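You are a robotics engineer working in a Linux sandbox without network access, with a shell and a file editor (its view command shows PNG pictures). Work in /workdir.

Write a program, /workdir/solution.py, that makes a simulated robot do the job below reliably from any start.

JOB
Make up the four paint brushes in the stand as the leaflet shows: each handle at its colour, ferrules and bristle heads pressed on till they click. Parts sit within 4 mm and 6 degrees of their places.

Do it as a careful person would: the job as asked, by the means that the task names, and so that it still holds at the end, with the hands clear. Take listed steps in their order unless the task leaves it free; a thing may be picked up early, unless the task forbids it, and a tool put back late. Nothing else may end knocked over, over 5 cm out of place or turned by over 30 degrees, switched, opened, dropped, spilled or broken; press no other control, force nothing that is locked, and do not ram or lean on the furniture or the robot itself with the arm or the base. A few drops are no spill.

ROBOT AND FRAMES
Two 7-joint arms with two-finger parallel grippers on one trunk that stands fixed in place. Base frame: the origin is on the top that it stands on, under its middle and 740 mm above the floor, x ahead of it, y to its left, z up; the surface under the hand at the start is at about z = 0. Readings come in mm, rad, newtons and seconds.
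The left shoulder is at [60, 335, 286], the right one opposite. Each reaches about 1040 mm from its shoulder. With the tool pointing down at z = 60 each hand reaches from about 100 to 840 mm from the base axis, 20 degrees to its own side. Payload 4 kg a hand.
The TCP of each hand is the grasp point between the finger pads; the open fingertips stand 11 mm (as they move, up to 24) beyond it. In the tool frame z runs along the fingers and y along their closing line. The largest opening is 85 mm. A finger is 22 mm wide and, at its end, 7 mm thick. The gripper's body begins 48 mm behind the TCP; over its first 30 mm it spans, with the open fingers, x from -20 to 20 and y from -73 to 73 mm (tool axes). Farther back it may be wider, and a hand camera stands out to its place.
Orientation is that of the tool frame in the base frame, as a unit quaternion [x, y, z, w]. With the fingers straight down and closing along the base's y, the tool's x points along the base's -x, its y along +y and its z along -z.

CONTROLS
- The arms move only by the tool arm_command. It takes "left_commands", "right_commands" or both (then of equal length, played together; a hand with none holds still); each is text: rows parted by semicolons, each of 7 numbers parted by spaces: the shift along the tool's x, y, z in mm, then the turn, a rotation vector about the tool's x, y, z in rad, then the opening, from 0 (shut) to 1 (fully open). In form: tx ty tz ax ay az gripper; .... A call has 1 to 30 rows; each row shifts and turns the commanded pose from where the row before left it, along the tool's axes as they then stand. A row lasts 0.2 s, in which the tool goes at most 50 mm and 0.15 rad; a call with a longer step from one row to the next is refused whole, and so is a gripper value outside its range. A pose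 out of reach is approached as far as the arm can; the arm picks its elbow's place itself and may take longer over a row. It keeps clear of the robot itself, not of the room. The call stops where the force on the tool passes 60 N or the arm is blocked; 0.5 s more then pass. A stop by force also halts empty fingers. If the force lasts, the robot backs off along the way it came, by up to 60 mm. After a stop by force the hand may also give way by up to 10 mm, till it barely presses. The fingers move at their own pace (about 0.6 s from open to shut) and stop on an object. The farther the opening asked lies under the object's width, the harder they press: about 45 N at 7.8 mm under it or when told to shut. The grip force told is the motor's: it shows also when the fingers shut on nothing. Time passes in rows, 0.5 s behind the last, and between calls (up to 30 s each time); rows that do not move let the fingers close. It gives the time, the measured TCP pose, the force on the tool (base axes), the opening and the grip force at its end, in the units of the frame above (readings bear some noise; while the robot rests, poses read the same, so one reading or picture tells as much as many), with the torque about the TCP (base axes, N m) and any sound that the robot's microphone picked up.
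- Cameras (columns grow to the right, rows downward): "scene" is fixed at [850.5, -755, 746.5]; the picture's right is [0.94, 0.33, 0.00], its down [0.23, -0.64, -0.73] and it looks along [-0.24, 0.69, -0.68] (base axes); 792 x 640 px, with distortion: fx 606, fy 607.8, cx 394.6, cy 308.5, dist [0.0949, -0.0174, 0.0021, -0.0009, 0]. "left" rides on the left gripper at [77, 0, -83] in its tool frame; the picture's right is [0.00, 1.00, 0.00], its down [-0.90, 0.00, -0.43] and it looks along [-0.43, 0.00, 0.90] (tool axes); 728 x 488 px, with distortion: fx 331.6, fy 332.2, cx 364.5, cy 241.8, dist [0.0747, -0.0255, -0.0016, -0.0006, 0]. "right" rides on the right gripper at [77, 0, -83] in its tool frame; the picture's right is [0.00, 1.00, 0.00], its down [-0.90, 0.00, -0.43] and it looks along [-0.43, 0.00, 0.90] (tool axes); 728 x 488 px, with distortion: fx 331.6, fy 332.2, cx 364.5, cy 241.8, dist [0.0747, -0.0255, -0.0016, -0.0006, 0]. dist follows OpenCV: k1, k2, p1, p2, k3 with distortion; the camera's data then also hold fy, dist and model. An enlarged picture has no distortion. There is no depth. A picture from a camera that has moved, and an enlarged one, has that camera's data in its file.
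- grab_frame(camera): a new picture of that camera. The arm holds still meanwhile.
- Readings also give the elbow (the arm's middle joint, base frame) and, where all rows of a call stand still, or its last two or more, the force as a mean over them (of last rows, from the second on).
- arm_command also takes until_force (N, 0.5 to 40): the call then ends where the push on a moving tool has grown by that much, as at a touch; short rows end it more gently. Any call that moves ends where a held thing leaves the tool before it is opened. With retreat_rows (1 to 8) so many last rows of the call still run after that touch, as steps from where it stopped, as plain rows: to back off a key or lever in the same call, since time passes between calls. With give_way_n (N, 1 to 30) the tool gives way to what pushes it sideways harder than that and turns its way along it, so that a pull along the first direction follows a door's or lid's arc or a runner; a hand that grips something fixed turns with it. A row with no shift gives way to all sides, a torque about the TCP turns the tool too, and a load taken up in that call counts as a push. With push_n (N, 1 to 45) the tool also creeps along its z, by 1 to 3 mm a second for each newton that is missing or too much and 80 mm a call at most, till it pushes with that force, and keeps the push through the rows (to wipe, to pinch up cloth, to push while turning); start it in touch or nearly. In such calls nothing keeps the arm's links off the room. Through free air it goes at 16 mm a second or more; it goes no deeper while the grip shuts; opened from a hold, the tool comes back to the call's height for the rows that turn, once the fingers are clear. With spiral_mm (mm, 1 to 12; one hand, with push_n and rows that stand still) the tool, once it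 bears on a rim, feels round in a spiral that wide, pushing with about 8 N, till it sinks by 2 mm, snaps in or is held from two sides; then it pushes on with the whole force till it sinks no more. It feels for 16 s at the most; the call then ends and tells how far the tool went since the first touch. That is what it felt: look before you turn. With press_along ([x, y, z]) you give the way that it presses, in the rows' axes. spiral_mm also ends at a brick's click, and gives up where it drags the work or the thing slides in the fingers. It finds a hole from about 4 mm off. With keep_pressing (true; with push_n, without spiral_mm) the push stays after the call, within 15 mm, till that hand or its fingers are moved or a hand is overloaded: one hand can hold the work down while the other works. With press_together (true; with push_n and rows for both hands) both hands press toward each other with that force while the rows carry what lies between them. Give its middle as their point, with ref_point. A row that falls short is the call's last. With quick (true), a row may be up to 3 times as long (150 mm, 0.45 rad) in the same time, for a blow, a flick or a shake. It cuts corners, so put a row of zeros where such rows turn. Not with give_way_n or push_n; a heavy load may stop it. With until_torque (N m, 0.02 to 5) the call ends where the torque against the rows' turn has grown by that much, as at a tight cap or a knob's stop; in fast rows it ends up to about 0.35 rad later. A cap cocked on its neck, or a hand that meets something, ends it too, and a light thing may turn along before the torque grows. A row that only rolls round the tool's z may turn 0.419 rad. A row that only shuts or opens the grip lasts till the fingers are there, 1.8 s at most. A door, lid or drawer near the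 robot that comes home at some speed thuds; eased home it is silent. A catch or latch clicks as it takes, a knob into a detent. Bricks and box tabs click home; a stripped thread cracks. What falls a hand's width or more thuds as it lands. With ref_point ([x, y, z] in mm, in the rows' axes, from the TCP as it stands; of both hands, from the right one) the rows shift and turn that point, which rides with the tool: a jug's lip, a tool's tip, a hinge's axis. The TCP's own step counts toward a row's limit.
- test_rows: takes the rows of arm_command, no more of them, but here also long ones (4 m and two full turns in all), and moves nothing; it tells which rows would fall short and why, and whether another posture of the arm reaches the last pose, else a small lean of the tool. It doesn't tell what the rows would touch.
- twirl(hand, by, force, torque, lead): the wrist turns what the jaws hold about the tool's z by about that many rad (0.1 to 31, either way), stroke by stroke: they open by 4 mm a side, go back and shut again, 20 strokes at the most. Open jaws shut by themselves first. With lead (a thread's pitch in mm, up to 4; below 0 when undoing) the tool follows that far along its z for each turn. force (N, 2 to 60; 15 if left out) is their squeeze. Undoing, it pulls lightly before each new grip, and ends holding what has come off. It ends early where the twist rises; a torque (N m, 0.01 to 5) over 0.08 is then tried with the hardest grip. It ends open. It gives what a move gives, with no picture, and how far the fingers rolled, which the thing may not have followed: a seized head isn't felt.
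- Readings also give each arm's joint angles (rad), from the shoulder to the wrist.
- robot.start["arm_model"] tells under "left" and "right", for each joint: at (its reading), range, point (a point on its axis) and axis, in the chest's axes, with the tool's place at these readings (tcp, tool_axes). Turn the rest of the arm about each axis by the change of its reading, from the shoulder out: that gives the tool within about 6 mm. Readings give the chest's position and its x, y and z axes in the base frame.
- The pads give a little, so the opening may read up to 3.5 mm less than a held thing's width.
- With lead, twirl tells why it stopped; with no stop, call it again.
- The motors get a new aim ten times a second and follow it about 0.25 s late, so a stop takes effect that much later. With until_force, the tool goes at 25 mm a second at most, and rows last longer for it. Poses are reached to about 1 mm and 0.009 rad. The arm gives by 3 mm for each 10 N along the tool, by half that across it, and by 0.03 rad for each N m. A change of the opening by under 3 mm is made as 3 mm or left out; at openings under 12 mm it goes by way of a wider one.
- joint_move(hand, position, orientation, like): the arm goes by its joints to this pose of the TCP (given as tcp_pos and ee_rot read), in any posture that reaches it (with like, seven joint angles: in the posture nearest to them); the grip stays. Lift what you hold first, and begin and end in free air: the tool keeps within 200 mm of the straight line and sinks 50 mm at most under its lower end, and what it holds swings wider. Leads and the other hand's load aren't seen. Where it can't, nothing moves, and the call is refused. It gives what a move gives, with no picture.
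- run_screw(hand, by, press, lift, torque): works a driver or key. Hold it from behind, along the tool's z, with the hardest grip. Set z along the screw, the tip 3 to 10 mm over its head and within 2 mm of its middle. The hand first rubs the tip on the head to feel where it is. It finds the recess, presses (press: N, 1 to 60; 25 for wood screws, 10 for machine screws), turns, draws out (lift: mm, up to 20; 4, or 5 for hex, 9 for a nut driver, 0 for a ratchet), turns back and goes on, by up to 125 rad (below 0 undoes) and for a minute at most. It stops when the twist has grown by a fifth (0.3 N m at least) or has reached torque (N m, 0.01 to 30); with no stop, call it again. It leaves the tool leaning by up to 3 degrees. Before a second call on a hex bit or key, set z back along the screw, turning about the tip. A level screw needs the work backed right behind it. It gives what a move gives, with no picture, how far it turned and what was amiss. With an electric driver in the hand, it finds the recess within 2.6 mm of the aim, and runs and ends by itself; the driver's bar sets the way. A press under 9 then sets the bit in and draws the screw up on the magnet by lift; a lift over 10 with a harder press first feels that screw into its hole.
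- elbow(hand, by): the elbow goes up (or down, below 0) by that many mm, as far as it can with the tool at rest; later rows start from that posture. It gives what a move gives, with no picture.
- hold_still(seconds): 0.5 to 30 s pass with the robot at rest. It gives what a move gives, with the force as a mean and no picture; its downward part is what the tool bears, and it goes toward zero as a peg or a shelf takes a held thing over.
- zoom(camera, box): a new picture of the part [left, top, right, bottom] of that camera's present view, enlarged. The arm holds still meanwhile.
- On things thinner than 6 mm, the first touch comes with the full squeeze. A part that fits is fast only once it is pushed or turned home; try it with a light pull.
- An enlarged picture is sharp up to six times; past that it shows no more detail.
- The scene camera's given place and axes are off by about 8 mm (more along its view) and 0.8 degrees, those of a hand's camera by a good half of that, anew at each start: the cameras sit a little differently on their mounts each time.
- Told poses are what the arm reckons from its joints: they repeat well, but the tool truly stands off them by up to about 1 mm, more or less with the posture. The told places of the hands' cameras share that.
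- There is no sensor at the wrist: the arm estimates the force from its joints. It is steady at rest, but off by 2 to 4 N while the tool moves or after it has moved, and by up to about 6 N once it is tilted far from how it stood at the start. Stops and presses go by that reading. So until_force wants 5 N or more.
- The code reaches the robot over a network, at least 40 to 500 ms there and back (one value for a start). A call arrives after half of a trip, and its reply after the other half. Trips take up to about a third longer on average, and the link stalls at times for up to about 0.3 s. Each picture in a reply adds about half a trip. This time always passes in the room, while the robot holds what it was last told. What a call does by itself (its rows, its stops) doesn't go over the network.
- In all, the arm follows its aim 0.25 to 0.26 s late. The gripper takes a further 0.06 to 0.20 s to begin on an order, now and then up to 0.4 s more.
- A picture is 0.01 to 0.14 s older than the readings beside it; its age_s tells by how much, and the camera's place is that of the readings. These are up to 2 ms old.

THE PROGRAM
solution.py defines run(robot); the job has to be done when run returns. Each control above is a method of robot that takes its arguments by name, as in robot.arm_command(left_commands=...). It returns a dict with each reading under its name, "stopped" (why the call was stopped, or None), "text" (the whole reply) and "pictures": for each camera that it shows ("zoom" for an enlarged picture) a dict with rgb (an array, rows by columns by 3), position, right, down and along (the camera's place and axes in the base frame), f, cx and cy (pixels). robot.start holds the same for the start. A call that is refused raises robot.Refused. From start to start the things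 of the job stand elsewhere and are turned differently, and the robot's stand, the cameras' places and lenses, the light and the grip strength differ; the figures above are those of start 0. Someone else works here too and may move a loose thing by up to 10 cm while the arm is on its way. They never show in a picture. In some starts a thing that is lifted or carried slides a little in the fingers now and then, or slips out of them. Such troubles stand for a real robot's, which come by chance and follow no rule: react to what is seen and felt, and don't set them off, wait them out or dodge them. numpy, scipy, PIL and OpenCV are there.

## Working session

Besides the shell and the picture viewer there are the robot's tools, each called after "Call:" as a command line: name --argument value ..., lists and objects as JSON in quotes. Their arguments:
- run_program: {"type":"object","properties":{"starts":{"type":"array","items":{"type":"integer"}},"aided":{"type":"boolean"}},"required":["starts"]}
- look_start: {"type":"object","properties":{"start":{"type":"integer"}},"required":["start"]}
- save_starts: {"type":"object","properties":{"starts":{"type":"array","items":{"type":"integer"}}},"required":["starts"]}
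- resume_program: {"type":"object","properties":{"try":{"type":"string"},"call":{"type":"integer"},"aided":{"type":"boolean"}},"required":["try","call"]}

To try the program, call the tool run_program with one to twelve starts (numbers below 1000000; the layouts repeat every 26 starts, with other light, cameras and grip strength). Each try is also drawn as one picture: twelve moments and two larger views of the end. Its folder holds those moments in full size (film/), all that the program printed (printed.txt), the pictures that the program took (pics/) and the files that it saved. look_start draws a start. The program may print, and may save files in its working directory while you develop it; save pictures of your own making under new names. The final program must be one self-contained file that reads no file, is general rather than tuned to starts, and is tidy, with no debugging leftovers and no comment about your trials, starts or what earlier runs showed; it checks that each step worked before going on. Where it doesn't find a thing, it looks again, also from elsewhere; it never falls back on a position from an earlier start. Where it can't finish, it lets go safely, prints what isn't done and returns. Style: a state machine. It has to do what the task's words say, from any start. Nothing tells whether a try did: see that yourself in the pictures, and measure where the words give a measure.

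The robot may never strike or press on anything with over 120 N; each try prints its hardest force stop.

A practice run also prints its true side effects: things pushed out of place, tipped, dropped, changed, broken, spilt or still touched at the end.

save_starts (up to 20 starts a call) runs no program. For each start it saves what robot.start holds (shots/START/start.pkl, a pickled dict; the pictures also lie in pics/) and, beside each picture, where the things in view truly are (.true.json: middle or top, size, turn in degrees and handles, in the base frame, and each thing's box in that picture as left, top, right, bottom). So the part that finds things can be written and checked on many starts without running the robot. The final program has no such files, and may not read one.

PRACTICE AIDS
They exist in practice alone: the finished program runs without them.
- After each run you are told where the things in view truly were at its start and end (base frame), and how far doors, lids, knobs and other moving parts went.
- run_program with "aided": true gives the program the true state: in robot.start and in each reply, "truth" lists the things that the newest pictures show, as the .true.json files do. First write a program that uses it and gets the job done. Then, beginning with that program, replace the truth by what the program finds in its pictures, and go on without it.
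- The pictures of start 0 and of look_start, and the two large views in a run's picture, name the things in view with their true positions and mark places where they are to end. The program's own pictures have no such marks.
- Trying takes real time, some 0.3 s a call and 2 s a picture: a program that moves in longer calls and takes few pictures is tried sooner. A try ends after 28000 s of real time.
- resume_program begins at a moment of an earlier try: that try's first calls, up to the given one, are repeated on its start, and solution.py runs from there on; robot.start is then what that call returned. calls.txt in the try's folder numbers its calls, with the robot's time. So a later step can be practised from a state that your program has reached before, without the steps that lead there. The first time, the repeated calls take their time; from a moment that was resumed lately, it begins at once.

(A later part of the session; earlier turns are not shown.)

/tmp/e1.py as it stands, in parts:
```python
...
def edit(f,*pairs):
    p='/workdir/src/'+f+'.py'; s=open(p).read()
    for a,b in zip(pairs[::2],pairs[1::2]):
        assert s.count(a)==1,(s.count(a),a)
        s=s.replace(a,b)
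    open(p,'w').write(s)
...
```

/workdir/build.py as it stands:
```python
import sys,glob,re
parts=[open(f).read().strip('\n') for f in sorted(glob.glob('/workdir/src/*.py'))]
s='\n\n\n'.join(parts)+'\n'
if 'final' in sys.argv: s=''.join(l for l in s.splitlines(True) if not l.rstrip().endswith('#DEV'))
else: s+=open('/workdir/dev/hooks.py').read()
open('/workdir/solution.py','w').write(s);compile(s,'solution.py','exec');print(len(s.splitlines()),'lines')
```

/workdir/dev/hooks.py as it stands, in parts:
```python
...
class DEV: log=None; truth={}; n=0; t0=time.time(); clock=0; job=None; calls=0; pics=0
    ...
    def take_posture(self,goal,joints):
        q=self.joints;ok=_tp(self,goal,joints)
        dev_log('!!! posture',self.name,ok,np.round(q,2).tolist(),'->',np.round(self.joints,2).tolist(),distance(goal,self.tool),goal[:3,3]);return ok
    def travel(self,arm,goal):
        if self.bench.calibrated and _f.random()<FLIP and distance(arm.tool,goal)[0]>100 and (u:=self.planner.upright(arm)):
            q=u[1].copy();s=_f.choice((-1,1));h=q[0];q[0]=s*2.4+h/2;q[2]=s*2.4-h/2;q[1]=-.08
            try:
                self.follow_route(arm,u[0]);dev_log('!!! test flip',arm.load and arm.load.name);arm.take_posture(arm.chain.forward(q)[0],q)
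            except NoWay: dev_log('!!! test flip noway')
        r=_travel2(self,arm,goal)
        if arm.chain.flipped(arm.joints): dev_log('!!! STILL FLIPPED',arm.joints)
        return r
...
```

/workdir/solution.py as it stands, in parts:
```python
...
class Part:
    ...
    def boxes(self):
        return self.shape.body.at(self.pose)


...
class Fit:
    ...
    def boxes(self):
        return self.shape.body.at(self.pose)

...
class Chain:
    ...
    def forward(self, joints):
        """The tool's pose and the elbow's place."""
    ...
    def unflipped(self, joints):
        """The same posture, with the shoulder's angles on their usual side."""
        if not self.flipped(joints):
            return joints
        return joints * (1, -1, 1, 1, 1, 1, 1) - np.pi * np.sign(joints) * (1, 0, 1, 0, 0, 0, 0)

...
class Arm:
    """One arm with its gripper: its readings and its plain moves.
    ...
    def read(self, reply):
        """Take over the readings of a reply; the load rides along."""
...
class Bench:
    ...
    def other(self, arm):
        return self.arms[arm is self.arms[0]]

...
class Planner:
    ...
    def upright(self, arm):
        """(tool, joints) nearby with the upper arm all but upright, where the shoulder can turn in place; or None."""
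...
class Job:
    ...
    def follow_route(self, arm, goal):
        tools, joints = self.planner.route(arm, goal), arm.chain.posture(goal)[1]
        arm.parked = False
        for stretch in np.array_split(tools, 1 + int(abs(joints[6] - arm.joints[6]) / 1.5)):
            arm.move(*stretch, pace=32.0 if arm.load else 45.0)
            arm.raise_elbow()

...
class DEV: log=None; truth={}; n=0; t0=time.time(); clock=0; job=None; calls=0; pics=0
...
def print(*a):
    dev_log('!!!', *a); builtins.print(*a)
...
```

```bash
cd /workdir && for s in 78 84 81; do grep -A2 "test flip [a-z]" runs/048_start$s/log.txt | grep '!!!' | cut -c1-200; done; grep -B6 "test flip yellow" runs/048_start89/log.txt | cut -c1-200; grep -n "0.24, 0.08, 0.05, 1.5" runs/048_start89/trace.txt; grep -n "joint_move" runs/048_start89/calls.txt | head -20
```

```text
!!! test flip yellow handle
!!! posture left False [0.59, 0.08, 0.12, 1.8, -0.33, 0.7, 0.1] -> [0.59, 0.08, 0.12, 1.8, -0.33, 0.7, 0.1] [25.4  2.1] [459.2  25.1 359.4]
!!! test flip yellow handle
!!! posture right False [-0.35, 0.09, -0.35, 1.48, -0.71, 0.68, 0.25] -> [-0.35, 0.09, -0.35, 1.48, -0.71, 0.68, 0.25] [39.9  3.4] [ 636.  -172.7  565.3]
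!!! test flip blue handle
!!! posture right False [0.3, 0.08, 0.12, 1.79, -0.32, 0.72, 0.39] -> [0.3, 0.08, 0.12, 1.79, -0.32, 0.72, 0.39] [22.9  3.5] [ 543.8 -161.   372.8]
!!! test flip wide ferrule
!!! posture right False [-0.44, 0.1, -0.31, 1.49, 0.19, 0.71, 0.9] -> [-0.44, 0.1, -0.31, 1.49, 0.19, 0.71, 0.9] [13.4  3.2] [ 636.6 -438.2  511. ]
!!! test flip orange handle
!!! posture left False [0.01, 0.09, -0.24, 1.49, -0.79, 1.08, 0.29] -> [0.01, 0.09, -0.24, 1.49, -0.79, 1.08, 0.29] [25.9  3.9] [489.4  16.8 539.9]
!!! test flip yellow handle
!!! posture right False [0.13, 0.09, -0.13, 1.48, -1.0, 1.09, 0.44] -> [0.13, 0.09, -0.13, 1.48, -1.0, 1.09, 0.44] [27.8  4. ] [475.4  19.5 584.6]
!!! test flip red handle
!!! posture left False [-0.05, 0.08, -0.06, 1.8, 0.05, 0.7, -0.04] -> [-0.05, 0.08, -0.06, 1.8, 0.05, 0.7, -0.04] [29.7  3.4] [548.2 307.6 357.8]
   fit 23 grip yellow handle merit 0.50 share 0.68 firm 0.46 col 0.36 seen 408 at [ 88.1 161.3 104.1] err [-0.8 -0.  -0.5] tilt 45.3/45 
== CARRY yellow handle right real 292 cpu 61 clock 322 call 139 rss 269
== ALIGN yellow handle right real 292 cpu 61 clock 322 call 139 rss 269
!!! test flip None
!!! posture left True [-0.2, 0.08, -0.11, 1.5, -0.74, 1.09, -1.05] -> [-0.38, 0.09, -0.31, 1.48, -0.77, 1.08, -1.07] [0.3 0.4] [567.2 179.7 519. ]
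   travel left 141 [437.1 281.4 386.3] [-0.14, 0.12, 0.0, 1.53, -0.34, 1.49, -1.57]
!!! test flip yellow handle
108:143 r [489.3   4.  568.4] z [0.28, 0.86, -0.43] F [ 0.1  0.9 -0.4] w 16.7 q [0.24, 0.08, 0.05, 1.5, -1.08, 1.11, 0.27]
58:58 131.7 s joint_move
64:64 151.0 s joint_move
141:141 332.7 s joint_move
200:200 460.1 s joint_move
228:228 521.4 s joint_move
245:245 568.5 s joint_move
249:249 584.8 s joint_move
290:290 674.5 s joint_move
294:294 688.5 s joint_move
```

```bash
cd /workdir && python build.py && cat >> solution.py <<'EOF'
def run(robot):
    s=robot.start
    print(list(s.keys()))
    p,o,q=s['right_tcp_pos'],s['right_ee_rot'],s['right_joint angles']
    print(p,o,q,s['right_width'])
    for like in (q,[0.6,0.08,0.4,1.5,-1.08,1.11,0.27],[1.2,0.0,1.0,1.5,-1.08,1.11,0.27],[1.8,0.0,1.6,1.5,-1.08,1.11,0.27],[2.5,-0.08,2.3,1.5,-1.08,1.11,0.27],[-2.3,-0.08,-2.5,1.5,-1.08,1.11,0.27]):
        try:
            r=robot.joint_move(hand='right',position=p,orientation=o,like=like);print('ok',like,r['right_joint angles'])
        except robot.Refused as e: print('refused',like,e)
EOF
```

```text
2624 lines
```

Call:
resume_program --try "048_start89" --call 143

```text
start 89: the program ran to its end; ended at 349 s after 6 calls; force stops 0; side effects: br handle medium is still touched; picture: runs/049_start89/film.png
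truly, at the start (base frame, mm): blue brush handle middle [217.0, -181.0, 17.0], turned 45.0 degrees; orange brush handle middle [291.0, -107.0, 17.0], turned 45.0 degrees; yellow brush handle middle [652.0, 253.0, 17.0], turned 45.0 degrees; red brush handle middle [715.0, 317.0, 17.0], turned 45.0 degrees; double tin ferrule middle [281.0, -332.0, 18.0], turned 148.0 degrees; twin bristle head middle [631.0, -46.0, 15.0], turned 127.0 degrees; twin bristle head middle [623.0, 92.0, 15.0], turned 59.0 degrees; wide tin ferrule middle [423.0, -221.0, 18.0], turned 57.0 degrees; wide bristle head middle [713.0, 101.0, 44.0], turned 45.0 degrees; medium tin ferrule middle [533.0, -170.0, 18.0], turned -113.0 degrees; medium bristle head middle [774.0, 162.0, 44.0], turned 45.0 degrees; narrow tin ferrule middle [583.0, -85.0, 18.0], turned -85.0 degrees; narrow bristle head middle [822.0, 209.0, 44.0], turned 45.0 degrees; brush leaflet middle [366.0, 340.0, 133.0], turned 50.0 degrees; brush stand middle [472.0, 72.0, 40.0], turned 45.0 degrees; brush job board middle [508.0, 37.0, 9.0], turned 45.0 degrees
truly, at the end (base frame, mm): blue brush handle middle [217.0, -181.0, 17.0], turned 45.0 degrees; orange brush handle middle [454.0, 54.0, 102.0], turned -135.0 degrees; yellow brush handle middle [512.0, 70.0, 535.0], turned 175.0 degrees; red brush handle middle [715.0, 317.0, 17.0], turned 45.0 degrees; double tin ferrule middle [281.0, -332.0, 18.0], turned 148.0 degrees; twin bristle head middle [631.0, -46.0, 15.0], turned 127.0 degrees; twin bristle head middle [623.0, 92.0, 15.0], turned 59.0 degrees; wide tin ferrule middle [423.0, -221.0, 18.0], turned 57.0 degrees; wide bristle head middle [714.0, 101.0, 44.0], turned 45.0 degrees; medium tin ferrule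 middle [533.0, -170.0, 18.0], turned -113.0 degrees; medium bristle head middle [774.0, 162.0, 44.0], turned 45.0 degrees; narrow tin ferrule middle [583.0, -85.0, 18.0], turned -85.0 degrees; narrow bristle head middle [822.0, 210.0, 44.0], turned 45.0 degrees; brush leaflet middle [366.0, 340.0, 133.0], turned 50.0 degrees; brush stand middle [472.0, 72.0, 40.0], turned 45.0 degrees
['stopped', 'text', 'clock', 'left_tcp_pos', 'left_ee_rot', 'left_contact_force', 'left_ft_torque', 'left_width', 'left_gripper_force', 'left_joint angles', 'left_elbow', 'right_tcp_pos', 'right_ee_rot', 'right_contact_force', 'right_ft_torque', 'right_width', 'right_gripper_force', 'right_joint angles', 'right_elbow', "right joints allow a turn about the tool's z of", 'chest position', 'chest axes', 'pictures', 'arm_model']
[489.0, 4.1, 568.3] [0.843, 0.075, 0.213, -0.488] [0.244, 0.079, 0.052, 1.503, -1.075, 1.107, 0.269] 16.7
ok [0.244, 0.079, 0.052, 1.503, -1.075, 1.107, 0.269] [0.244, 0.079, 0.052, 1.503, -1.075, 1.107, 0.271]
ok [0.6, 0.08, 0.4, 1.5, -1.08, 1.11, 0.27] [0.524, 0.075, 0.36, 1.511, -1.103, 1.131, 0.284]
ok [1.2, 0.0, 1.0, 1.5, -1.08, 1.11, 0.27] [1.141, 0.099, 1.07, 1.525, -1.175, 1.215, 0.316]
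ok [1.8, 0.0, 1.6, 1.5, -1.08, 1.11, 0.27] [1.321, 0.147, 1.323, 1.527, -1.237, 1.285, 0.342]
refused [2.5, -0.08, 2.3, 1.5, -1.08, 1.11, 0.27] it found no way there; nothing moved
refused [-2.3, -0.08, -2.5, 1.5, -1.08, 1.11, 0.27] it found no way there; nothing moved
```

```bash
cd /workdir && python build.py && cat >> solution.py <<'EOF'
def run(robot):
    for n in ('left','right'): robot.start['pictures'][n]=robot.grab_frame(camera=n)['pictures'][n]
    a=Arm(robot,'right');a.asked=0
    def go(q):
        q=np.array(q);T=a.chain.forward(q);t=DEV.clock
        try:
            a.read(robot.joint_move(hand='right',position=T[:3,3].tolist(),orientation=Rotation.from_matrix(T[:3,:3]).as_quat().tolist(),like=q.tolist()));print('ok',q.tolist(),np.round(a.joints,2).tolist(),round(DEV.clock-t,1))
        except robot.Refused as e: print('refused',q.tolist(),e)
    for s in (0,2.4,1.8,1.2,2.4,0,0.6,1.2,1.8,2.4,1.2,0):
        go([0.2+s,0.0,s,1.5,-1.08,1.11,0.27])
    for s,b in ((1.2,0),(2.4,0),(2.4,-.08),(0,.08),(0,0)):
        go([0.2+s,b,s,1.5,-1.08,1.11,0.27])
EOF
```

```text
2624 lines
```

Call:
resume_program --try "048_start89" --call 143

```text
start 89: the program crashed; ended at 341 s after 2 calls; force stops 0; side effects: br handle medium is still touched; picture: runs/050_start89/film.png
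truly, at the start (base frame, mm): blue brush handle middle [217.0, -181.0, 17.0], turned 45.0 degrees; orange brush handle middle [291.0, -107.0, 17.0], turned 45.0 degrees; yellow brush handle middle [652.0, 253.0, 17.0], turned 45.0 degrees; red brush handle middle [715.0, 317.0, 17.0], turned 45.0 degrees; double tin ferrule middle [281.0, -332.0, 18.0], turned 148.0 degrees; twin bristle head middle [631.0, -46.0, 15.0], turned 127.0 degrees; twin bristle head middle [623.0, 92.0, 15.0], turned 59.0 degrees; wide tin ferrule middle [423.0, -221.0, 18.0], turned 57.0 degrees; wide bristle head middle [713.0, 101.0, 44.0], turned 45.0 degrees; medium tin ferrule middle [533.0, -170.0, 18.0], turned -113.0 degrees; medium bristle head middle [774.0, 162.0, 44.0], turned 45.0 degrees; narrow tin ferrule middle [583.0, -85.0, 18.0], turned -85.0 degrees; narrow bristle head middle [822.0, 209.0, 44.0], turned 45.0 degrees; brush leaflet middle [366.0, 340.0, 133.0], turned 50.0 degrees; brush stand middle [472.0, 72.0, 40.0], turned 45.0 degrees; brush job board middle [508.0, 37.0, 9.0], turned 45.0 degrees
truly, at the end (base frame, mm): blue brush handle middle [217.0, -181.0, 17.0], turned 45.0 degrees; orange brush handle middle [454.0, 54.0, 102.0], turned -135.0 degrees; yellow brush handle middle [512.0, 71.0, 535.0], turned 175.0 degrees; red brush handle middle [715.0, 317.0, 17.0], turned 45.0 degrees; double tin ferrule middle [281.0, -332.0, 18.0], turned 148.0 degrees; twin bristle head middle [631.0, -46.0, 15.0], turned 127.0 degrees; twin bristle head middle [623.0, 92.0, 15.0], turned 59.0 degrees; wide tin ferrule middle [423.0, -221.0, 18.0], turned 57.0 degrees; wide bristle head middle [714.0, 101.0, 44.0], turned 45.0 degrees; medium tin ferrule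 middle [533.0, -170.0, 18.0], turned -113.0 degrees; medium bristle head middle [774.0, 162.0, 44.0], turned 45.0 degrees; narrow tin ferrule middle [583.0, -85.0, 18.0], turned -85.0 degrees; narrow bristle head middle [822.0, 210.0, 44.0], turned 45.0 degrees; brush leaflet middle [366.0, 340.0, 133.0], turned 50.0 degrees; brush stand middle [472.0, 72.0, 40.0], turned 45.0 degrees
Traceback (most recent call last):
  File "solution.py", line 2634, in run
    go([0.2+s,0.0,s,1.5,-1.08,1.11,0.27])
    ~~^^^^^^^^^^^^^^^^^^^^^^^^^^^^^^^^^^^
  File "solution.py", line 2631, in go
    a.read(robot.joint_move(hand='right',position=T[:3,3].tolist(),orientation=Rotation.from_matrix(T[:3,:3]).as_quat().tolist(),like=q.tolist()));print('ok',q.tolist(),np.round(a.joints,2).tolist(),round(DEV.clock-t,1))
                                                  ~^^^^^^
TypeError: tuple indices must be integers or slices, not tuple
```

```bash
cd /workdir && sed -i 's/T=a.chain.forward(q);t=/T=a.chain.forward(q)[0];t=/' solution.py
```

```text
(no output)
```

Call:
resume_program --try "048_start89" --call 143

```text
start 89: the program ran to its end; ended at 394 s after 19 calls; force stops 0; side effects: br handle medium is still touched; picture: runs/051_start89/film.png
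truly, at the start (base frame, mm): blue brush handle middle [217.0, -181.0, 17.0], turned 45.0 degrees; orange brush handle middle [291.0, -107.0, 17.0], turned 45.0 degrees; yellow brush handle middle [652.0, 253.0, 17.0], turned 45.0 degrees; red brush handle middle [715.0, 317.0, 17.0], turned 45.0 degrees; double tin ferrule middle [281.0, -332.0, 18.0], turned 148.0 degrees; twin bristle head middle [631.0, -46.0, 15.0], turned 127.0 degrees; twin bristle head middle [623.0, 92.0, 15.0], turned 59.0 degrees; wide tin ferrule middle [423.0, -221.0, 18.0], turned 57.0 degrees; wide bristle head middle [713.0, 101.0, 44.0], turned 45.0 degrees; medium tin ferrule middle [533.0, -170.0, 18.0], turned -113.0 degrees; medium bristle head middle [774.0, 162.0, 44.0], turned 45.0 degrees; narrow tin ferrule middle [583.0, -85.0, 18.0], turned -85.0 degrees; narrow bristle head middle [822.0, 209.0, 44.0], turned 45.0 degrees; brush leaflet middle [366.0, 340.0, 133.0], turned 50.0 degrees; brush stand middle [472.0, 72.0, 40.0], turned 45.0 degrees; brush job board middle [508.0, 37.0, 9.0], turned 45.0 degrees
truly, at the end (base frame, mm): blue brush handle middle [217.0, -181.0, 17.0], turned 45.0 degrees; orange brush handle middle [454.0, 54.0, 102.0], turned -135.0 degrees; yellow brush handle middle [510.0, 80.0, 565.0], turned 174.0 degrees; red brush handle middle [715.0, 317.0, 17.0], turned 45.0 degrees; double tin ferrule middle [281.0, -332.0, 18.0], turned 148.0 degrees; twin bristle head middle [631.0, -46.0, 15.0], turned 127.0 degrees; twin bristle head middle [623.0, 92.0, 15.0], turned 59.0 degrees; wide tin ferrule middle [423.0, -221.0, 18.0], turned 57.0 degrees; wide bristle head middle [714.0, 101.0, 44.0], turned 45.0 degrees; medium tin ferrule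 middle [533.0, -170.0, 18.0], turned -113.0 degrees; medium bristle head middle [774.0, 162.0, 44.0], turned 45.0 degrees; narrow tin ferrule middle [583.0, -85.0, 18.0], turned -85.0 degrees; narrow bristle head middle [822.0, 210.0, 44.0], turned 45.0 degrees; brush leaflet middle [366.0, 340.0, 133.0], turned 50.0 degrees; brush stand middle [472.0, 72.0, 40.0], turned 45.0 degrees
ok [0.2, 0.0, 0.0, 1.5, -1.08, 1.11, 0.27] [0.25, -0.0, 0.04, 1.5, -1.07, 1.11, 0.26] 2.2
ok [2.6, 0.0, 2.4, 1.5, -1.08, 1.11, 0.27] [2.25, 0.01, 2.06, 1.5, -1.09, 1.12, 0.27] 6.7
ok [2.0, 0.0, 1.8, 1.5, -1.08, 1.11, 0.27] [2.25, -0.0, 2.05, 1.5, -1.07, 1.11, 0.27] 1.3
ok [1.4, 0.0, 1.2, 1.5, -1.08, 1.11, 0.27] [1.83, -0.01, 1.63, 1.49, -1.06, 1.12, 0.26] 3.1
ok [2.6, 0.0, 2.4, 1.5, -1.08, 1.11, 0.27] [2.34, 0.01, 2.14, 1.51, -1.09, 1.11, 0.28] 2.7
ok [0.2, 0.0, 0.0, 1.5, -1.08, 1.11, 0.27] [0.71, -0.01, 0.51, 1.52, -1.08, 1.11, 0.27] 6.7
ok [0.8, 0.0, 0.6, 1.5, -1.08, 1.11, 0.27] [0.7, 0.0, 0.51, 1.5, -1.09, 1.11, 0.28] 1.2
ok [1.4, 0.0, 1.2, 1.5, -1.08, 1.11, 0.27] [0.71, 0.02, 0.5, 1.49, -1.09, 1.1, 0.27] 2.8
ok [2.0, 0.0, 1.8, 1.5, -1.08, 1.11, 0.27] [1.7, 0.01, 1.51, 1.5, -1.1, 1.12, 0.28] 4.0
ok [2.6, 0.0, 2.4, 1.5, -1.08, 1.11, 0.27] [2.29, 0.01, 2.09, 1.51, -1.09, 1.11, 0.28] 3.0
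ok [1.4, 0.0, 1.2, 1.5, -1.08, 1.11, 0.27] [1.82, 0.03, 1.68, 1.5, -1.13, 1.16, 0.3] 3.3
ok [0.2, 0.0, 0.0, 1.5, -1.08, 1.11, 0.27] [0.69, -0.01, 0.48, 1.51, -1.07, 1.11, 0.26] 5.4
ok [1.4, 0.0, 1.2, 1.5, -1.08, 1.11, 0.27] [0.69, 0.02, 0.48, 1.48, -1.08, 1.11, 0.26] 3.0
ok [2.6, 0.0, 2.4, 1.5, -1.08, 1.11, 0.27] [2.13, 0.02, 1.94, 1.51, -1.1, 1.12, 0.28] 5.5
ok [2.6, -0.08, 2.4, 1.5, -1.08, 1.11, 0.27] [2.46, -0.09, 2.24, 1.51, -1.06, 1.09, 0.26] 1.9
refused [0.2, 0.08, 0.0, 1.5, -1.08, 1.11, 0.27] it found no way there; nothing moved
refused [0.2, 0.0, 0.0, 1.5, -1.08, 1.11, 0.27] it found no way there; nothing moved
```

```bash
cd /workdir && head -7 /tmp/e1.py > /tmp/e91.py && cat >> /tmp/e91.py <<'EOF'
edit('g_machine',
'''            self.follow_route(arm, upright[0])
            arm.take_posture(*upright)
''',
'''            tool, joints = upright
            self.follow_route(arm, tool)
            for posture in (arm.joints * (1, 0, 1, 1, 1, 1, 1), joints):
                arm.take_posture(tool, posture)
''')
edit('f_planner','heading + aside, 0.08, 0,','heading + aside, 0.01, 0,',
'with the upper arm all but upright,','with the upper arm upright,')
EOF
python /tmp/e91.py && python - <<'EOF'
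p='/workdir/dev/hooks.py';s=open(p).read()
s=s.replace("q[1]=-.08\n","q[1]=-.0\n").replace("arm.take_posture(arm.chain.forward(q)[0],q)\n","arm.take_posture(u[0],u[1]);arm.take_posture(arm.chain.forward(q)[0],q);q[1]=-.1;arm.take_posture(arm.chain.forward(q)[0],q)\n")
open(p,'w').write(s)
EOF
python build.py && sed -i 's/^FLIP=0/FLIP=0.35/; s/^CUT=0/CUT=300/' solution.py && grep -n "^FLIP\|^CUT" solution.py
```

```text
2626 lines
2595:CUT=300
2611:FLIP=0.35
```

Call:
run_program --starts '[89,78,84,81]' --aided true

```text
start 89: the program ran to its end; ended at 728 s after 303 calls; force stops 0; side effects: none; picture: runs/052_start89/film.png
truly, at the start (base frame, mm): blue brush handle middle [217.0, -181.0, 17.0], turned 45.0 degrees; orange brush handle middle [291.0, -107.0, 17.0], turned 45.0 degrees; yellow brush handle middle [652.0, 253.0, 17.0], turned 45.0 degrees; red brush handle middle [715.0, 317.0, 17.0], turned 45.0 degrees; double tin ferrule middle [281.0, -332.0, 18.0], turned 148.0 degrees; twin bristle head middle [631.0, -46.0, 15.0], turned 127.0 degrees; twin bristle head middle [623.0, 92.0, 15.0], turned 59.0 degrees; wide tin ferrule middle [423.0, -221.0, 18.0], turned 57.0 degrees; wide bristle head middle [713.0, 101.0, 44.0], turned 45.0 degrees; medium tin ferrule middle [533.0, -170.0, 18.0], turned -113.0 degrees; medium bristle head middle [774.0, 162.0, 44.0], turned 45.0 degrees; narrow tin ferrule middle [583.0, -85.0, 18.0], turned -85.0 degrees; narrow bristle head middle [822.0, 209.0, 44.0], turned 45.0 degrees; brush leaflet middle [366.0, 340.0, 133.0], turned 50.0 degrees; brush stand middle [472.0, 72.0, 40.0], turned 45.0 degrees; brush job board middle [508.0, 37.0, 9.0], turned 45.0 degrees
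truly, at the end (base frame, mm): blue brush handle middle [384.0, -16.0, 102.0], turned -135.0 degrees; orange brush handle middle [455.0, 55.0, 102.0], turned -135.0 degrees; yellow brush handle middle [515.0, 115.0, 102.0], turned -135.0 degrees; red brush handle middle [563.0, 162.0, 102.0], turned -135.0 degrees; double tin ferrule middle [281.0, -332.0, 18.0], turned 148.0 degrees; twin bristle head middle [631.0, -46.0, 15.0], turned 127.0 degrees; twin bristle head middle [623.0, 92.0, 15.0], turned 59.0 degrees; wide tin ferrule middle [423.0, -221.0, 18.0], turned 57.0 degrees; wide bristle head middle [714.0, 101.0, 44.0], turned 45.0 degrees; medium tin ferrule middle [533.0, -170.0, 18.0], turned -113.0 degrees; medium bristle head middle [774.0, 162.0, 44.0], turned 45.0 degrees; narrow tin ferrule middle [583.0, -85.0, 18.0], turned -85.0 degrees; narrow bristle head middle [822.0, 210.0, 44.0], turned 45.0 degrees; brush stand middle [472.0, 72.0, 40.0], turned 45.0 degrees; brush job board middle [508.0, 37.0, 9.0], turned 45.0 degrees; brush leaflet middle [366.0, 340.0, 133.0], turned 50.0 degrees

start 78: the program ran to its end; ended at 659 s after 302 calls; force stops 0; side effects: none; picture: runs/052_start78/film.png
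truly, at the start (base frame, mm): blue brush handle middle [482.0, -375.0, 17.0], turned 90.0 degrees; orange brush handle middle [482.0, -270.0, 17.0], turned 90.0 degrees; yellow brush handle middle [481.0, 240.0, 17.0], turned 90.0 degrees; red brush handle middle [481.0, 330.0, 17.0], turned 90.0 degrees; double tin ferrule middle [680.0, -425.0, 18.0], turned 9.0 degrees; twin bristle head middle [633.0, 30.0, 44.0], turned 90.0 degrees; twin bristle head middle [703.0, 48.0, 14.0], turned 103.0 degrees; wide tin ferrule middle [648.0, -223.0, 18.0], turned 157.0 degrees; wide bristle head middle [633.0, 176.0, 44.0], turned 90.0 degrees; medium tin ferrule middle [573.0, -183.0, 18.0], turned 140.0 degrees; medium bristle head middle [633.0, 262.0, 44.0], turned 90.0 degrees; narrow tin ferrule middle [613.0, -41.0, 18.0], turned 174.0 degrees; narrow bristle head middle [633.0, 330.0, 44.0], turned 90.0 degrees; brush leaflet middle [200.0, -47.0, 133.0], turned 82.0 degrees; brush stand middle [483.0, -15.0, 40.0], turned 90.0 degrees; brush job board middle [533.0, -15.0, 9.0], turned 90.0 degrees
truly, at the end (base frame, mm): blue brush handle middle [483.0, -140.0, 102.0], turned -90.0 degrees; orange brush handle middle [483.0, -40.0, 102.0], turned -90.0 degrees; yellow brush handle middle [483.0, 46.0, 102.0], turned -90.0 degrees; red brush handle middle [483.0, 113.0, 102.0], turned -90.0 degrees; double tin ferrule middle [680.0, -425.0, 18.0], turned 9.0 degrees; twin bristle head middle [633.0, 30.0, 44.0], turned 90.0 degrees; twin bristle head middle [703.0, 48.0, 14.0], turned 102.0 degrees; wide tin ferrule middle [648.0, -223.0, 18.0], turned 157.0 degrees; wide bristle head middle [633.0, 176.0, 44.0], turned 90.0 degrees; medium tin ferrule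 middle [573.0, -183.0, 18.0], turned 140.0 degrees; medium bristle head middle [633.0, 262.0, 44.0], turned 90.0 degrees; narrow tin ferrule middle [613.0, -41.0, 18.0], turned 174.0 degrees; narrow bristle head middle [633.0, 330.0, 44.0], turned 90.0 degrees; brush job board middle [533.0, -15.0, 9.0], turned 90.0 degrees; brush stand middle [483.0, -15.0, 40.0], turned 90.0 degrees

start 84: the program ran to its end; ended at 736 s after 306 calls; force stops 0; side effects: br handle narrow is still touched; picture: runs/052_start84/film.png
truly, at the start (base frame, mm): blue brush handle middle [712.0, -243.0, 17.0], turned 135.0 degrees; orange brush handle middle [637.0, -169.0, 17.0], turned 135.0 degrees; yellow brush handle middle [277.0, 192.0, 17.0], turned 135.0 degrees; red brush handle middle [213.0, 256.0, 17.0], turned 135.0 degrees; double tin ferrule middle [840.0, -76.0, 18.0], turned 52.0 degrees; twin bristle head middle [533.0, 150.0, 44.0], turned 135.0 degrees; twin bristle head middle [480.0, 270.0, 15.0], turned 24.0 degrees; wide tin ferrule middle [769.0, -45.0, 18.0], turned 22.0 degrees; wide bristle head middle [429.0, 254.0, 44.0], turned 135.0 degrees; medium tin ferrule middle [744.0, 38.0, 16.0], turned 137.0 degrees; medium bristle head middle [368.0, 315.0, 44.0], turned 135.0 degrees; narrow tin ferrule middle [668.0, 74.0, 18.0], turned 45.0 degrees; narrow bristle head middle [321.0, 362.0, 44.0], turned 135.0 degrees; brush stand middle [458.0, 13.0, 40.0], turned 135.0 degrees; brush leaflet middle [308.0, -234.0, 133.0], turned 139.0 degrees; brush job board middle [494.0, 48.0, 9.0], turned 135.0 degrees
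truly, at the end (base frame, mm): blue brush handle middle [546.0, -75.0, 102.0], turned -45.0 degrees; orange brush handle middle [476.0, -5.0, 102.0], turned -45.0 degrees; yellow brush handle middle [416.0, 55.0, 102.0], turned -45.0 degrees; red brush handle middle [214.0, 255.0, 53.0], turned 135.0 degrees; double tin ferrule middle [840.0, -76.0, 18.0], turned 52.0 degrees; twin bristle head middle [533.0, 150.0, 44.0], turned 135.0 degrees; twin bristle head middle [480.0, 270.0, 15.0], turned 24.0 degrees; wide tin ferrule middle [769.0, -45.0, 18.0], turned 22.0 degrees; wide bristle head middle [429.0, 254.0, 44.0], turned 135.0 degrees; medium tin ferrule middle [744.0, 39.0, 16.0], turned 136.0 degrees; medium bristle head middle [368.0, 315.0, 44.0], turned 135.0 degrees; narrow tin ferrule middle [668.0, 74.0, 18.0], turned 45.0 degrees; narrow bristle head middle [321.0, 362.0, 44.0], turned 135.0 degrees; brush job board middle [494.0, 48.0, 9.0], turned 135.0 degrees; brush stand middle [458.0, 13.0, 40.0], turned 135.0 degrees

start 81: the program ran to its end; ended at 659 s after 319 calls; force stops 0; side effects: none; picture: runs/052_start81/film.png
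truly, at the start (base frame, mm): blue brush handle middle [482.0, -375.0, 17.0], turned 90.0 degrees; orange brush handle middle [482.0, -270.0, 17.0], turned 90.0 degrees; yellow brush handle middle [481.0, 240.0, 17.0], turned 90.0 degrees; red brush handle middle [481.0, 330.0, 17.0], turned 90.0 degrees; double tin ferrule middle [622.0, -424.0, 18.0], turned 73.0 degrees; twin bristle head middle [692.0, 44.0, 15.0], turned 16.0 degrees; twin bristle head middle [702.0, 128.0, 14.0], turned -38.0 degrees; wide tin ferrule middle [614.0, -251.0, 18.0], turned 167.0 degrees; wide bristle head middle [633.0, 176.0, 44.0], turned 90.0 degrees; medium tin ferrule middle [597.0, -146.0, 18.0], turned -85.0 degrees; medium bristle head middle [633.0, 262.0, 44.0], turned 90.0 degrees; narrow tin ferrule middle [678.0, -104.0, 18.0], turned -2.0 degrees; narrow bristle head middle [633.0, 330.0, 44.0], turned 90.0 degrees; brush stand middle [483.0, -15.0, 40.0], turned 90.0 degrees; brush job board middle [533.0, -15.0, 9.0], turned 90.0 degrees; brush leaflet middle [192.0, 21.0, 133.0], turned 89.0 degrees
truly, at the end (base frame, mm): blue brush handle middle [483.0, -140.0, 102.0], turned -90.0 degrees; orange brush handle middle [483.0, -40.0, 102.0], turned -90.0 degrees; yellow brush handle middle [483.0, 45.0, 102.0], turned -90.0 degrees; red brush handle middle [483.0, 113.0, 102.0], turned -90.0 degrees; double tin ferrule middle [622.0, -424.0, 18.0], turned 73.0 degrees; twin bristle head middle [692.0, 44.0, 15.0], turned 16.0 degrees; twin bristle head middle [702.0, 128.0, 14.0], turned -38.0 degrees; wide tin ferrule middle [614.0, -251.0, 18.0], turned 167.0 degrees; wide bristle head middle [633.0, 176.0, 44.0], turned 90.0 degrees; medium tin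 ferrule middle [597.0, -146.0, 18.0], turned -85.0 degrees; medium bristle head middle [633.0, 262.0, 44.0], turned 90.0 degrees; narrow tin ferrule middle [678.0, -104.0, 18.0], turned -2.0 degrees; narrow bristle head middle [633.0, 330.0, 44.0], turned 90.0 degrees; brush job board middle [533.0, -15.0, 9.0], turned 90.0 degrees; brush stand middle [483.0, -15.0, 40.0], turned 90.0 degrees; brush leaflet middle [192.0, 21.0, 133.0], turned 89.0 degrees
PRESS: the red handle stuck in its socket
```

```bash
cd /workdir && for s in 89 78 84 81; do echo == $s; grep -c "test flip" runs/052_start$s/log.txt; grep -c "test flip [a-z]" runs/052_start$s/log.txt; grep "STILL\|noway\|False" runs/052_start$s/log.txt | grep '!!!' | cut -c1-220; done; grep '!!!' runs/052_start89/log.txt | cut -c1-170 | head -40; grep -B32 -A30 "stuck in" runs/052_start81/log.txt | cut -c1-200
```

```text
== 89
9
2
!!! posture right False [2.61, 0.12, 1.85, 1.53, 0.48, 1.4, -0.31] -> [2.61, 0.12, 1.85, 1.53, 0.48, 1.4, -0.31] [0.6 0.3] [ 409.  -138.5  477.5]
== 78
10
3
== 84
13
1
== 81
10
1
!!! test flip None
!!! posture left True [0.38, -0.0, 0.56, 1.52, -0.55, 1.5, -0.98] -> [0.38, -0.01, 0.56, 1.52, -0.55, 1.5, -0.99] [0.8 0.2] [439.9 232.2 466.2]
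!!! posture left True [0.38, -0.01, 0.56, 1.52, -0.55, 1.5, -0.99] -> [-2.06, -0.02, -1.87, 1.49, -0.57, 1.5, -0.98] [0.3 0.2] [433.3 211.  469.7]
!!! posture left True [-2.06, -0.02, -1.87, 1.49, -0.57, 1.5, -0.98] -> [-2.36, -0.12, -2.15, 1.5, -0.58, 1.51, -0.96] [0.4 0.3] [446.4 201.  431.9]
!!! posture left True [-2.32, -0.02, -2.54, 1.49, -0.35, 1.53, 0.88] -> [-2.32, -0.03, -2.54, 1.48, -0.35, 1.53, 0.88] [0.9 0.3] [370.6 126.  435.6]
!!! posture left True [-2.32, -0.03, -2.54, 1.48, -0.35, 1.53, 0.88] -> [-0.04, 0.02, -0.35, 1.48, -0.32, 1.5, 0.78] [0.8 0.2] [370.6 126.  435.6]
!!! test flip None
!!! posture right True [-0.04, 0.01, 0.17, 1.8, -0.22, 1.5, -2.0] -> [-0.04, 0.0, 0.17, 1.8, -0.22, 1.5, -2.0] [0.9 0.3] [ 327.7 -317.4  334. ]
!!! posture right True [-0.04, 0.0, 0.17, 1.8, -0.22, 1.5, -2.0] -> [-2.07, -0.01, -1.86, 1.79, -0.23, 1.5, -2.01] [0.2 0.2] [ 322.6 -296.4  336.6]
!!! posture right True [-2.07, -0.01, -1.86, 1.79, -0.23, 1.5, -2.01] -> [-2.38, -0.12, -2.14, 1.8, -0.24, 1.51, -1.98] [0.7 0.2] [ 325.7 -294.   313.3]
!!! posture right True [-2.44, -0.04, -2.17, 2.09, -1.18, 1.19, 1.04] -> [-2.45, -0.05, -2.16, 2.08, -1.18, 1.2, 1.05] [0.8 0.2] [ 439.3 -138.2  381.7]
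!!! posture right True [-2.45, -0.05, -2.16, 2.08, -1.18, 1.2, 1.05] -> [-0.45, 0.02, -0.27, 2.09, -1.17, 1.1, 1.0] [0.7 0.3] [ 439.3 -138.2  381.7]
!!! test flip None
!!! posture right True [0.68, 0.01, -0.15, 1.5, 0.07, 1.5, -0.03] -> [0.68, 0.01, -0.15, 1.5, 0.07, 1.5, -0.03] [0.4 0.2] [317.9 -80.3 419.5]
!!! posture right True [0.68, 0.01, -0.15, 1.5, 0.07, 1.5, -0.03] -> [-1.5, -0.01, -2.32, 1.49, 0.05, 1.5, -0.02] [0.3 0.2] [297.6 -68.6 423.2]
!!! posture right True [-1.5, -0.01, -2.32, 1.49, 0.05, 1.5, -0.02] -> [-1.85, -0.11, -2.66, 1.5, 0.04, 1.5, -0.01] [0.4 0.1] [302.5 -57.6 389. ]
!!! posture right True [-1.98, -0.02, -2.66, 1.79, -0.07, 1.1, -2.4] -> [-1.98, -0.02, -2.66, 1.79, -0.07, 1.1, -2.4] [0.3 0.3] [326.5 -58.1 331.1]
!!! posture right True [-1.98, -0.02, -2.66, 1.79, -0.07, 1.1, -2.4] -> [0.5, 0.02, -0.27, 1.79, -0.03, 1.1, -2.5] [0.2 0.1] [326.5 -58.1 331.1]
!!! test flip None
!!! posture left True [-0.02, 0.01, 0.15, 1.5, -0.36, 1.51, -1.53] -> [-0.02, 0.01, 0.15, 1.5, -0.36, 1.51, -1.53] [0.5 0.3] [430.9 281.9 438.7]
!!! posture left True [-0.02, 0.01, 0.15, 1.5, -0.36, 1.51, -1.53] -> [-2.11, -0.02, -1.93, 1.49, -0.38, 1.51, -1.53] [0.8 0.2] [424.3 260.8 442.2]
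!!! posture left True [-2.11, -0.02, -1.93, 1.49, -0.38, 1.51, -1.53] -> [-2.36, -0.12, -2.16, 1.5, -0.39, 1.52, -1.51] [0.4 0.2] [435.3 252.2 408.5]
!!! posture left True [-2.14, -0.04, -2.44, 1.48, -0.29, 1.13, 0.89] -> [-2.14, -0.03, -2.44, 1.48, -0.28, 1.13, 0.88] [0.5 0.2] [475.5  93.4 465. ]
!!! posture left True [-2.14, -0.03, -2.44, 1.48, -0.28, 1.13, 0.88] -> [-0.02, 0.02, -0.43, 1.5, -0.2, 1.09, 0.78] [0.4 0.4] [475.5  93.4 465. ]
!!! test flip None
!!! posture right True [0.25, 0.01, 0.07, 1.8, -0.23, 1.5, -2.28] -> [0.25, 0.01, 0.07, 1.8, -0.23, 1.5, -2.28] [0.7 0.1] [ 301.5 -209.4  335.4]
!!! posture right True [0.25, 0.01, 0.07, 1.8, -0.23, 1.5, -2.28] -> [-1.88, -0.01, -2.07, 1.79, -0.25, 1.5, -2.28] [0.5 0.4] [ 290.  -190.   338.1]
!!! posture right True [-1.88, -0.01, -2.07, 1.79, -0.25, 1.5, -2.28] -> [-2.15, -0.12, -2.32, 1.8, -0.26, 1.5, -2.26] [0.9 0.3] [ 292.7 -187.1  312. ]
!!! posture right True [-2.12, -0.02, -2.47, 1.5, -1.12, 1.18, 0.34] -> [-2.12, -0.03, -2.46, 1.49, -1.13, 1.18, 0.34] [0.5 0.4] [377.3  89.2 602.8]
!!! posture right True [-2.12, -0.03, -2.46, 1.49, -1.13, 1.18, 0.34] -> [0.18, 0.01, -0.26, 1.5, -1.07, 1.09, 0.28] [0.7 0.2] [377.3  89.2 602.8]
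!!! test flip yellow handle
!!! posture right True [0.15, 0.01, -0.2, 1.49, -0.84, 1.09, 0.16] -> [0.15, 0.01, -0.2, 1.49, -0.84, 1.09, 0.17] [0.7 0.4] [432.9  23.2 553.8]
!!! posture right True [0.15, 0.01, -0.2, 1.49, -0.84, 1.09, 0.17] -> [2.37, 0.01, 2.04, 1.51, -0.87, 1.1, 0.18] [0.5 0.2] [432.7  43.4 558.5]
!!! posture right True [2.37, 0.01, 2.04, 1.51, -0.87, 1.1, 0.18] -> [2.44, -0.12, 2.07, 1.5, -0.82, 1.07, 0.16] [0.5 0.2] [455.1  28.9 546.1]
!!! posture right True [3.06, -0.81, 1.66, 1.2, 0.66, 1.38, -0.51] -> [2.61, 0.12, 1.85, 1.53, 0.48, 1.4, -0.31] [0.6 0.3] [ 409.  -138.5  477.5]
!!! posture right False [2.61, 0.12, 1.85, 1.53, 0.48, 1.4, -0.31] -> [2.61, 0.12, 1.85, 1.53, 0.48, 1.4, -0.31] [0.6 0.3] [ 409.  -138.5  477.5]
!!! test flip None
!!! posture right True [-0.31, 0.0, 0.28, 1.81, -0.18, 1.5, -1.09] -> [-0.31, 0.0, 0.28, 1.81, -0.18, 1.5, -1.09] [0.6 0.3] [ 305.5 -428.6  331.6]
!!! posture right True [-0.31, 0.0, 0.28, 1.81, -0.18, 1.5, -1.09] -> [-2.51, -0.0, -1.92, 1.8, -0.18, 1.5, -1.09] [0.3 0.3] [ 306.5 -408.   334.2]
!!! posture right True [-2.51, -0.0, -1.92, 1.8, -0.18, 1.5, -1.09] -> [-2.58, -0.13, -1.96, 1.8, -0.2, 1.51, -1.06] [0.5 0.1] [ 310.  -406.3  315.1]
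   fit 24 seated yellow handle merit 0.63 share 0.58 firm 0.52 col 0.79 seen 510 at [ -0.3  59.7 101.1] err [-0.1 -0.7 -1. ] tilt 0.4/0 
== CHOOSE yellow handle right real 341 cpu 18 clock 401 call 188 rss 250
== APPROACH red handle left real 341 cpu 18 clock 401 call 188 rss 250
   travel right 188 [ 503.2 -359.9  386.6] [-0.29, 0.37, 0.0, 1.19, -0.32, 1.69, -1.24]
   elbow 12.45 [  1.3 -31.8   8. ] [0.  0.2]
!!! test flip None
!!! posture left True [-0.17, 0.01, 0.02, 1.8, -0.33, 1.5, -1.7] -> [-0.17, 0.01, 0.02, 1.8, -0.33, 1.5, -1.7] [0.8 0.4] [335.7 280.5 343. ]
!!! posture left True [-0.17, 0.01, 0.02, 1.8, -0.33, 1.5, -1.7] -> [-2.19, -0.01, -1.99, 1.8, -0.34, 1.5, -1.7] [0.4 0.2] [330.3 259.5 345.6]
!!! posture left True [-2.19, -0.01, -1.99, 1.8, -0.34, 1.5, -1.7] -> [-2.37, -0.12, -2.16, 1.8, -0.35, 1.51, -1.69] [0.5 0.2] [334.1 256.6 319.5]
   travel left 195 [517.3 329.8  88. ] [-0.0, 0.62, -0.0, 1.77, -0.0, 0.75, -0.0]
   elbow 15.40 [-5.  40.  10.1] [0.1 0.1]
   elbow 21.05 [-4.  55.2 16.8] [0.3 0.2]
!!! posture left True [-2.26, -0.03, -2.42, 1.79, -0.34, 0.72, 0.4] -> [-2.26, -0.03, -2.41, 1.78, -0.36, 0.73, 0.42] [0.4 0.2] [526.2 160.1 388.3]
!!! posture left True [-2.26, -0.03, -2.41, 1.78, -0.36, 0.73, 0.42] -> [0.12, 0.01, -0.13, 1.8, -0.25, 0.7, 0.28] [0.5 0.2] [526.2 160.1 388.3]
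   fit 25 track red handle merit 0.67 share 0.66 firm 0.54 col 0.81 seen 436 at [ -0.7 345.8  17.1] err [ 0.6  0.2 -0.3] tilt 89.8/90 
== PICK red handle left real 365 cpu 18 clock 443 call 206 rss 250
== CARRY red handle left real 370 cpu 18 clock 449 call 210 rss 250
== HAND_OVER red handle left real 370 cpu 18 clock 449 call 210 rss 250
   travel left 211 [568.3 101.9  92.6] [0.02, 0.86, 0.0, 1.63, -1.04, 0.96, -0.97]
   travel right 212 [581.9 -31.4 201.2] [0.15, 0.71, -0.0, 1.49, -0.94, 1.04, 0.39]
   fit 26 grip red handle merit 0.46 share 0.68 firm 0.45 col 0.25 seen 318 at [ 89.5  79.5 105.2] err [ 0.7 -0.6  1.1] tilt 46.0/46 
== CARRY red handle right real 391 cpu 19 clock 467 call 220 rss 250
== ALIGN red handle right real 391 cpu 19 clock 467 call 220 rss 250
   travel left 220 [366.5 287.  386.2] [-0.19, -0.09, 0.0, 1.75, -0.33, 1.43, -1.71]
   travel right 221 [482.9 110.5 273.1] [0.75, 0.69, 0.0, 0.98, -0.1, 1.38, 0.83]
   fit 27 grip red handle merit 0.70 share 0.64 firm 0.61 col 0.85 seen 391 at [  1.1 127.3 164.3] err [ 0.1 -0.  -0.9] tilt 1.0/1 
   fit 28 stand brush stand merit 0.87 share 0.89 firm 0.83 col 0.88 seen 1727 at [-0.2  0.3 40. ] err [ 0.3 -0.1 -0.1] tilt 0.1/0 
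== INSERT red handle right real 402 cpu 20 clock 477 call 226 rss 250
insert 12.32 [1.9 1.9 5.2]
   fit 29 grip red handle merit 0.63 share 0.65 firm 0.57 col 0.67 seen 430 at [  0.2 128.6 106.4] err [0.3 1.2 4.2] tilt 1.3/1 
   fit 30 stand brush stand merit 0.82 share 0.84 firm 0.77 col 0.84 seen 2170 at [ 0.1  0.2 40.3] err [ 0.6 -0.3  0.2] tilt 0.1/0 
== PRESS red handle right real 412 cpu 20 clock 486 call 234 rss 250
!!! PRESS: the red handle stuck in its socket
== RECOVER red handle right real 422 cpu 20 clock 492 call 237 rss 250
== CARRY red handle right real 426 cpu 20 clock 495 call 240 rss 250
== ALIGN red handle right real 426 cpu 20 clock 495 call 240 rss 250
   travel right 240 [482.4 113.3 282.2] [0.77, 0.71, -0.0, 0.91, -0.08, 1.44, 0.8]
   fit 31 grip red handle merit 0.67 share 0.67 firm 0.60 col 0.73 seen 559 at [  0.8 126.2 162.7] err [-0.3  0.9  1.5] tilt 0.8/1 
   fit 32 stand brush stand merit 0.87 share 0.87 firm 0.83 col 0.93 seen 2744 at [ 0.   0.3 40. ] err [ 0.5 -0.1 -0. ] tilt 0.1/0 
== INSERT red handle right real 435 cpu 20 clock 502 call 248 rss 250
insert 1.60 [ 2.3 -0.1  1.3]
== PRESS red handle right real 442 cpu 20 clock 509 call 251 rss 250
== LET_GO red handle right real 442 cpu 20 clock 509 call 251 rss 250
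let go [2.9 1.5 1.6] [482.4 114.6 193.1]
== VERIFY red handle right real 446 cpu 20 clock 513 call 254 rss 250
   fit 33 seated red handle merit 0.66 share 0.63 firm 0.60 col 0.76 seen 359 at [ -0.2 127.9 101.5] err [-0.2 -0.5 -0.7] tilt 0.2/0 
== CHOOSE red handle right real 447 cpu 20 clock 513 call 256 rss 250
== APPROACH blue handle right real 447 cpu 20 clock 513 call 256 rss 250
!!! test flip None
!!! posture right True [0.78, 0.0, 0.13, 1.51, -0.22, 1.5, 0.9] -> [0.78, 0.0, 0.13, 1.51, -0.22, 1.5, 0.9] [0.9 0.2] [303.  -58.7 425.7]
!!! posture right True [0.78, 0.0, 0.13, 1.51, -0.22, 1.5, 0.9] -> [2.24, -0.03, 1.53, 1.5, -0.18, 1.49, 0.84] [1.2 0.3] [299.6 -39.5 429.3]
!!! posture right True [2.24, -0.03, 1.53, 1.5, -0.18, 1.49, 0.84] -> [2.62, -0.13, 1.92, 1.5, -0.18, 1.49, 0.85] [0.5 0.3] [312.3 -45.1 418.3]
   travel right 260 [ 518.  -376.2   88.6] [-0.1, 0.63, -0.0, 1.76, -0.0, 0.76, 0.1]
   elbow 15.82 [ 1.9 46.9 12. ] [0.5 0. ]
!!! posture right True [2.01, 0.0, 2.54, 1.81, 0.19, 0.69, 0.03] -> [2.02, 0.01, 2.53, 1.82, 0.21, 0.68, 0.02] [0.5 0.3] [ 483.2 -590.7  389.5]
!!! posture right True [2.02, 0.01, 2.53, 1.82, 0.21, 0.68, 0.02] -> [0.38, -0.01, 0.82, 1.82, 0.29, 0.7, -0.1] [0.6 0.3] [ 483.2 -590.7  389.5]
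   fit 34 track blue handle merit 0.58 share 0.58 firm 0.34 col 0.81 seen 863 at [  -3.  -360.    17.2] err [-0.3 -0.5  0.6] tilt 90.0/90 
== PICK blue handle right real 466 cpu 21 clock 545 call 269 rss 250
== CARRY blue handle right real 471 cpu 21 clock 551 call 273 rss 250
== HAND_OVER blue handle right real 471 cpu 21 clock 551 call 273 rss 250
   travel right 274 [ 509.3 -292.2  138. ] [-0.38, 0.73, -0.0, 1.71, -0.78, 1.19, -0.84]
   travel left 275 [ 522.9 -156.9  249.4] [0.53, 0.66, 0.0, 1.4, -0.93, 0.87, 0.03]
   fit 35 grip blue handle merit 0.64 share 0.71 firm 0.61 col 0.60 seen 477 at [  29.3 -241.6  149.7] err [-0.5 -1.9 -0. ] tilt 46.3/45 
```

```bash
cd /workdir && head -7 /tmp/e1.py > /tmp/e92.py && cat >> /tmp/e92.py <<'EOF'
edit('g_machine',
'''            for posture in (arm.joints * (1, 0, 1, 1, 1, 1, 1), joints):
                arm.take_posture(tool, posture)
''',
'''            for twist in (arm.joints[2], 0):
                arm.take_posture(tool, arm.chain.twisted(joints, twist))
''')
edit('d_arm',
'''    @staticmethod
    def euler(turns, branch):
''',
'''    def twisted(self, joints, twist):
        """The posture with this twist of the upper arm, and the shoulder turned to make up for it."""
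        return joints + (twist - joints[2]) * np.array([-self.signs[0] * self.signs[2], 0, 1, 0, 0, 0, 0])

    @staticmethod
    def euler(turns, branch):
''')
edit('f_planner',
'''        chain, joints = arm.chain, arm.chain.unflipped(arm.joints)
        obstacles = self.bench.obstacles(arm.load) + self.bench.other(arm).boxes()
        heading = joints[0] + joints[2] * chain.signs[0] * chain.signs[2]
        postures = [np.r_[heading + aside,''',
'''        chain, obstacles = arm.chain, self.bench.obstacles(arm.load) + self.bench.other(arm).boxes()
        joints = chain.twisted(chain.unflipped(arm.joints), 0)
        postures = [np.r_[joints[0] + aside,''')
EOF
python /tmp/e92.py && sed -i 's/_f.random()<FLIP and/_f.random()<FLIP*(2 if arm.load else .6) and/' dev/hooks.py && python build.py && sed -i 's/^FLIP=0/FLIP=0.35/; s/^CUT=0/CUT=260/' solution.py && grep -n "^FLIP\|^CUT" solution.py
```

```text
2629 lines
2598:CUT=260
2614:FLIP=0.35
```

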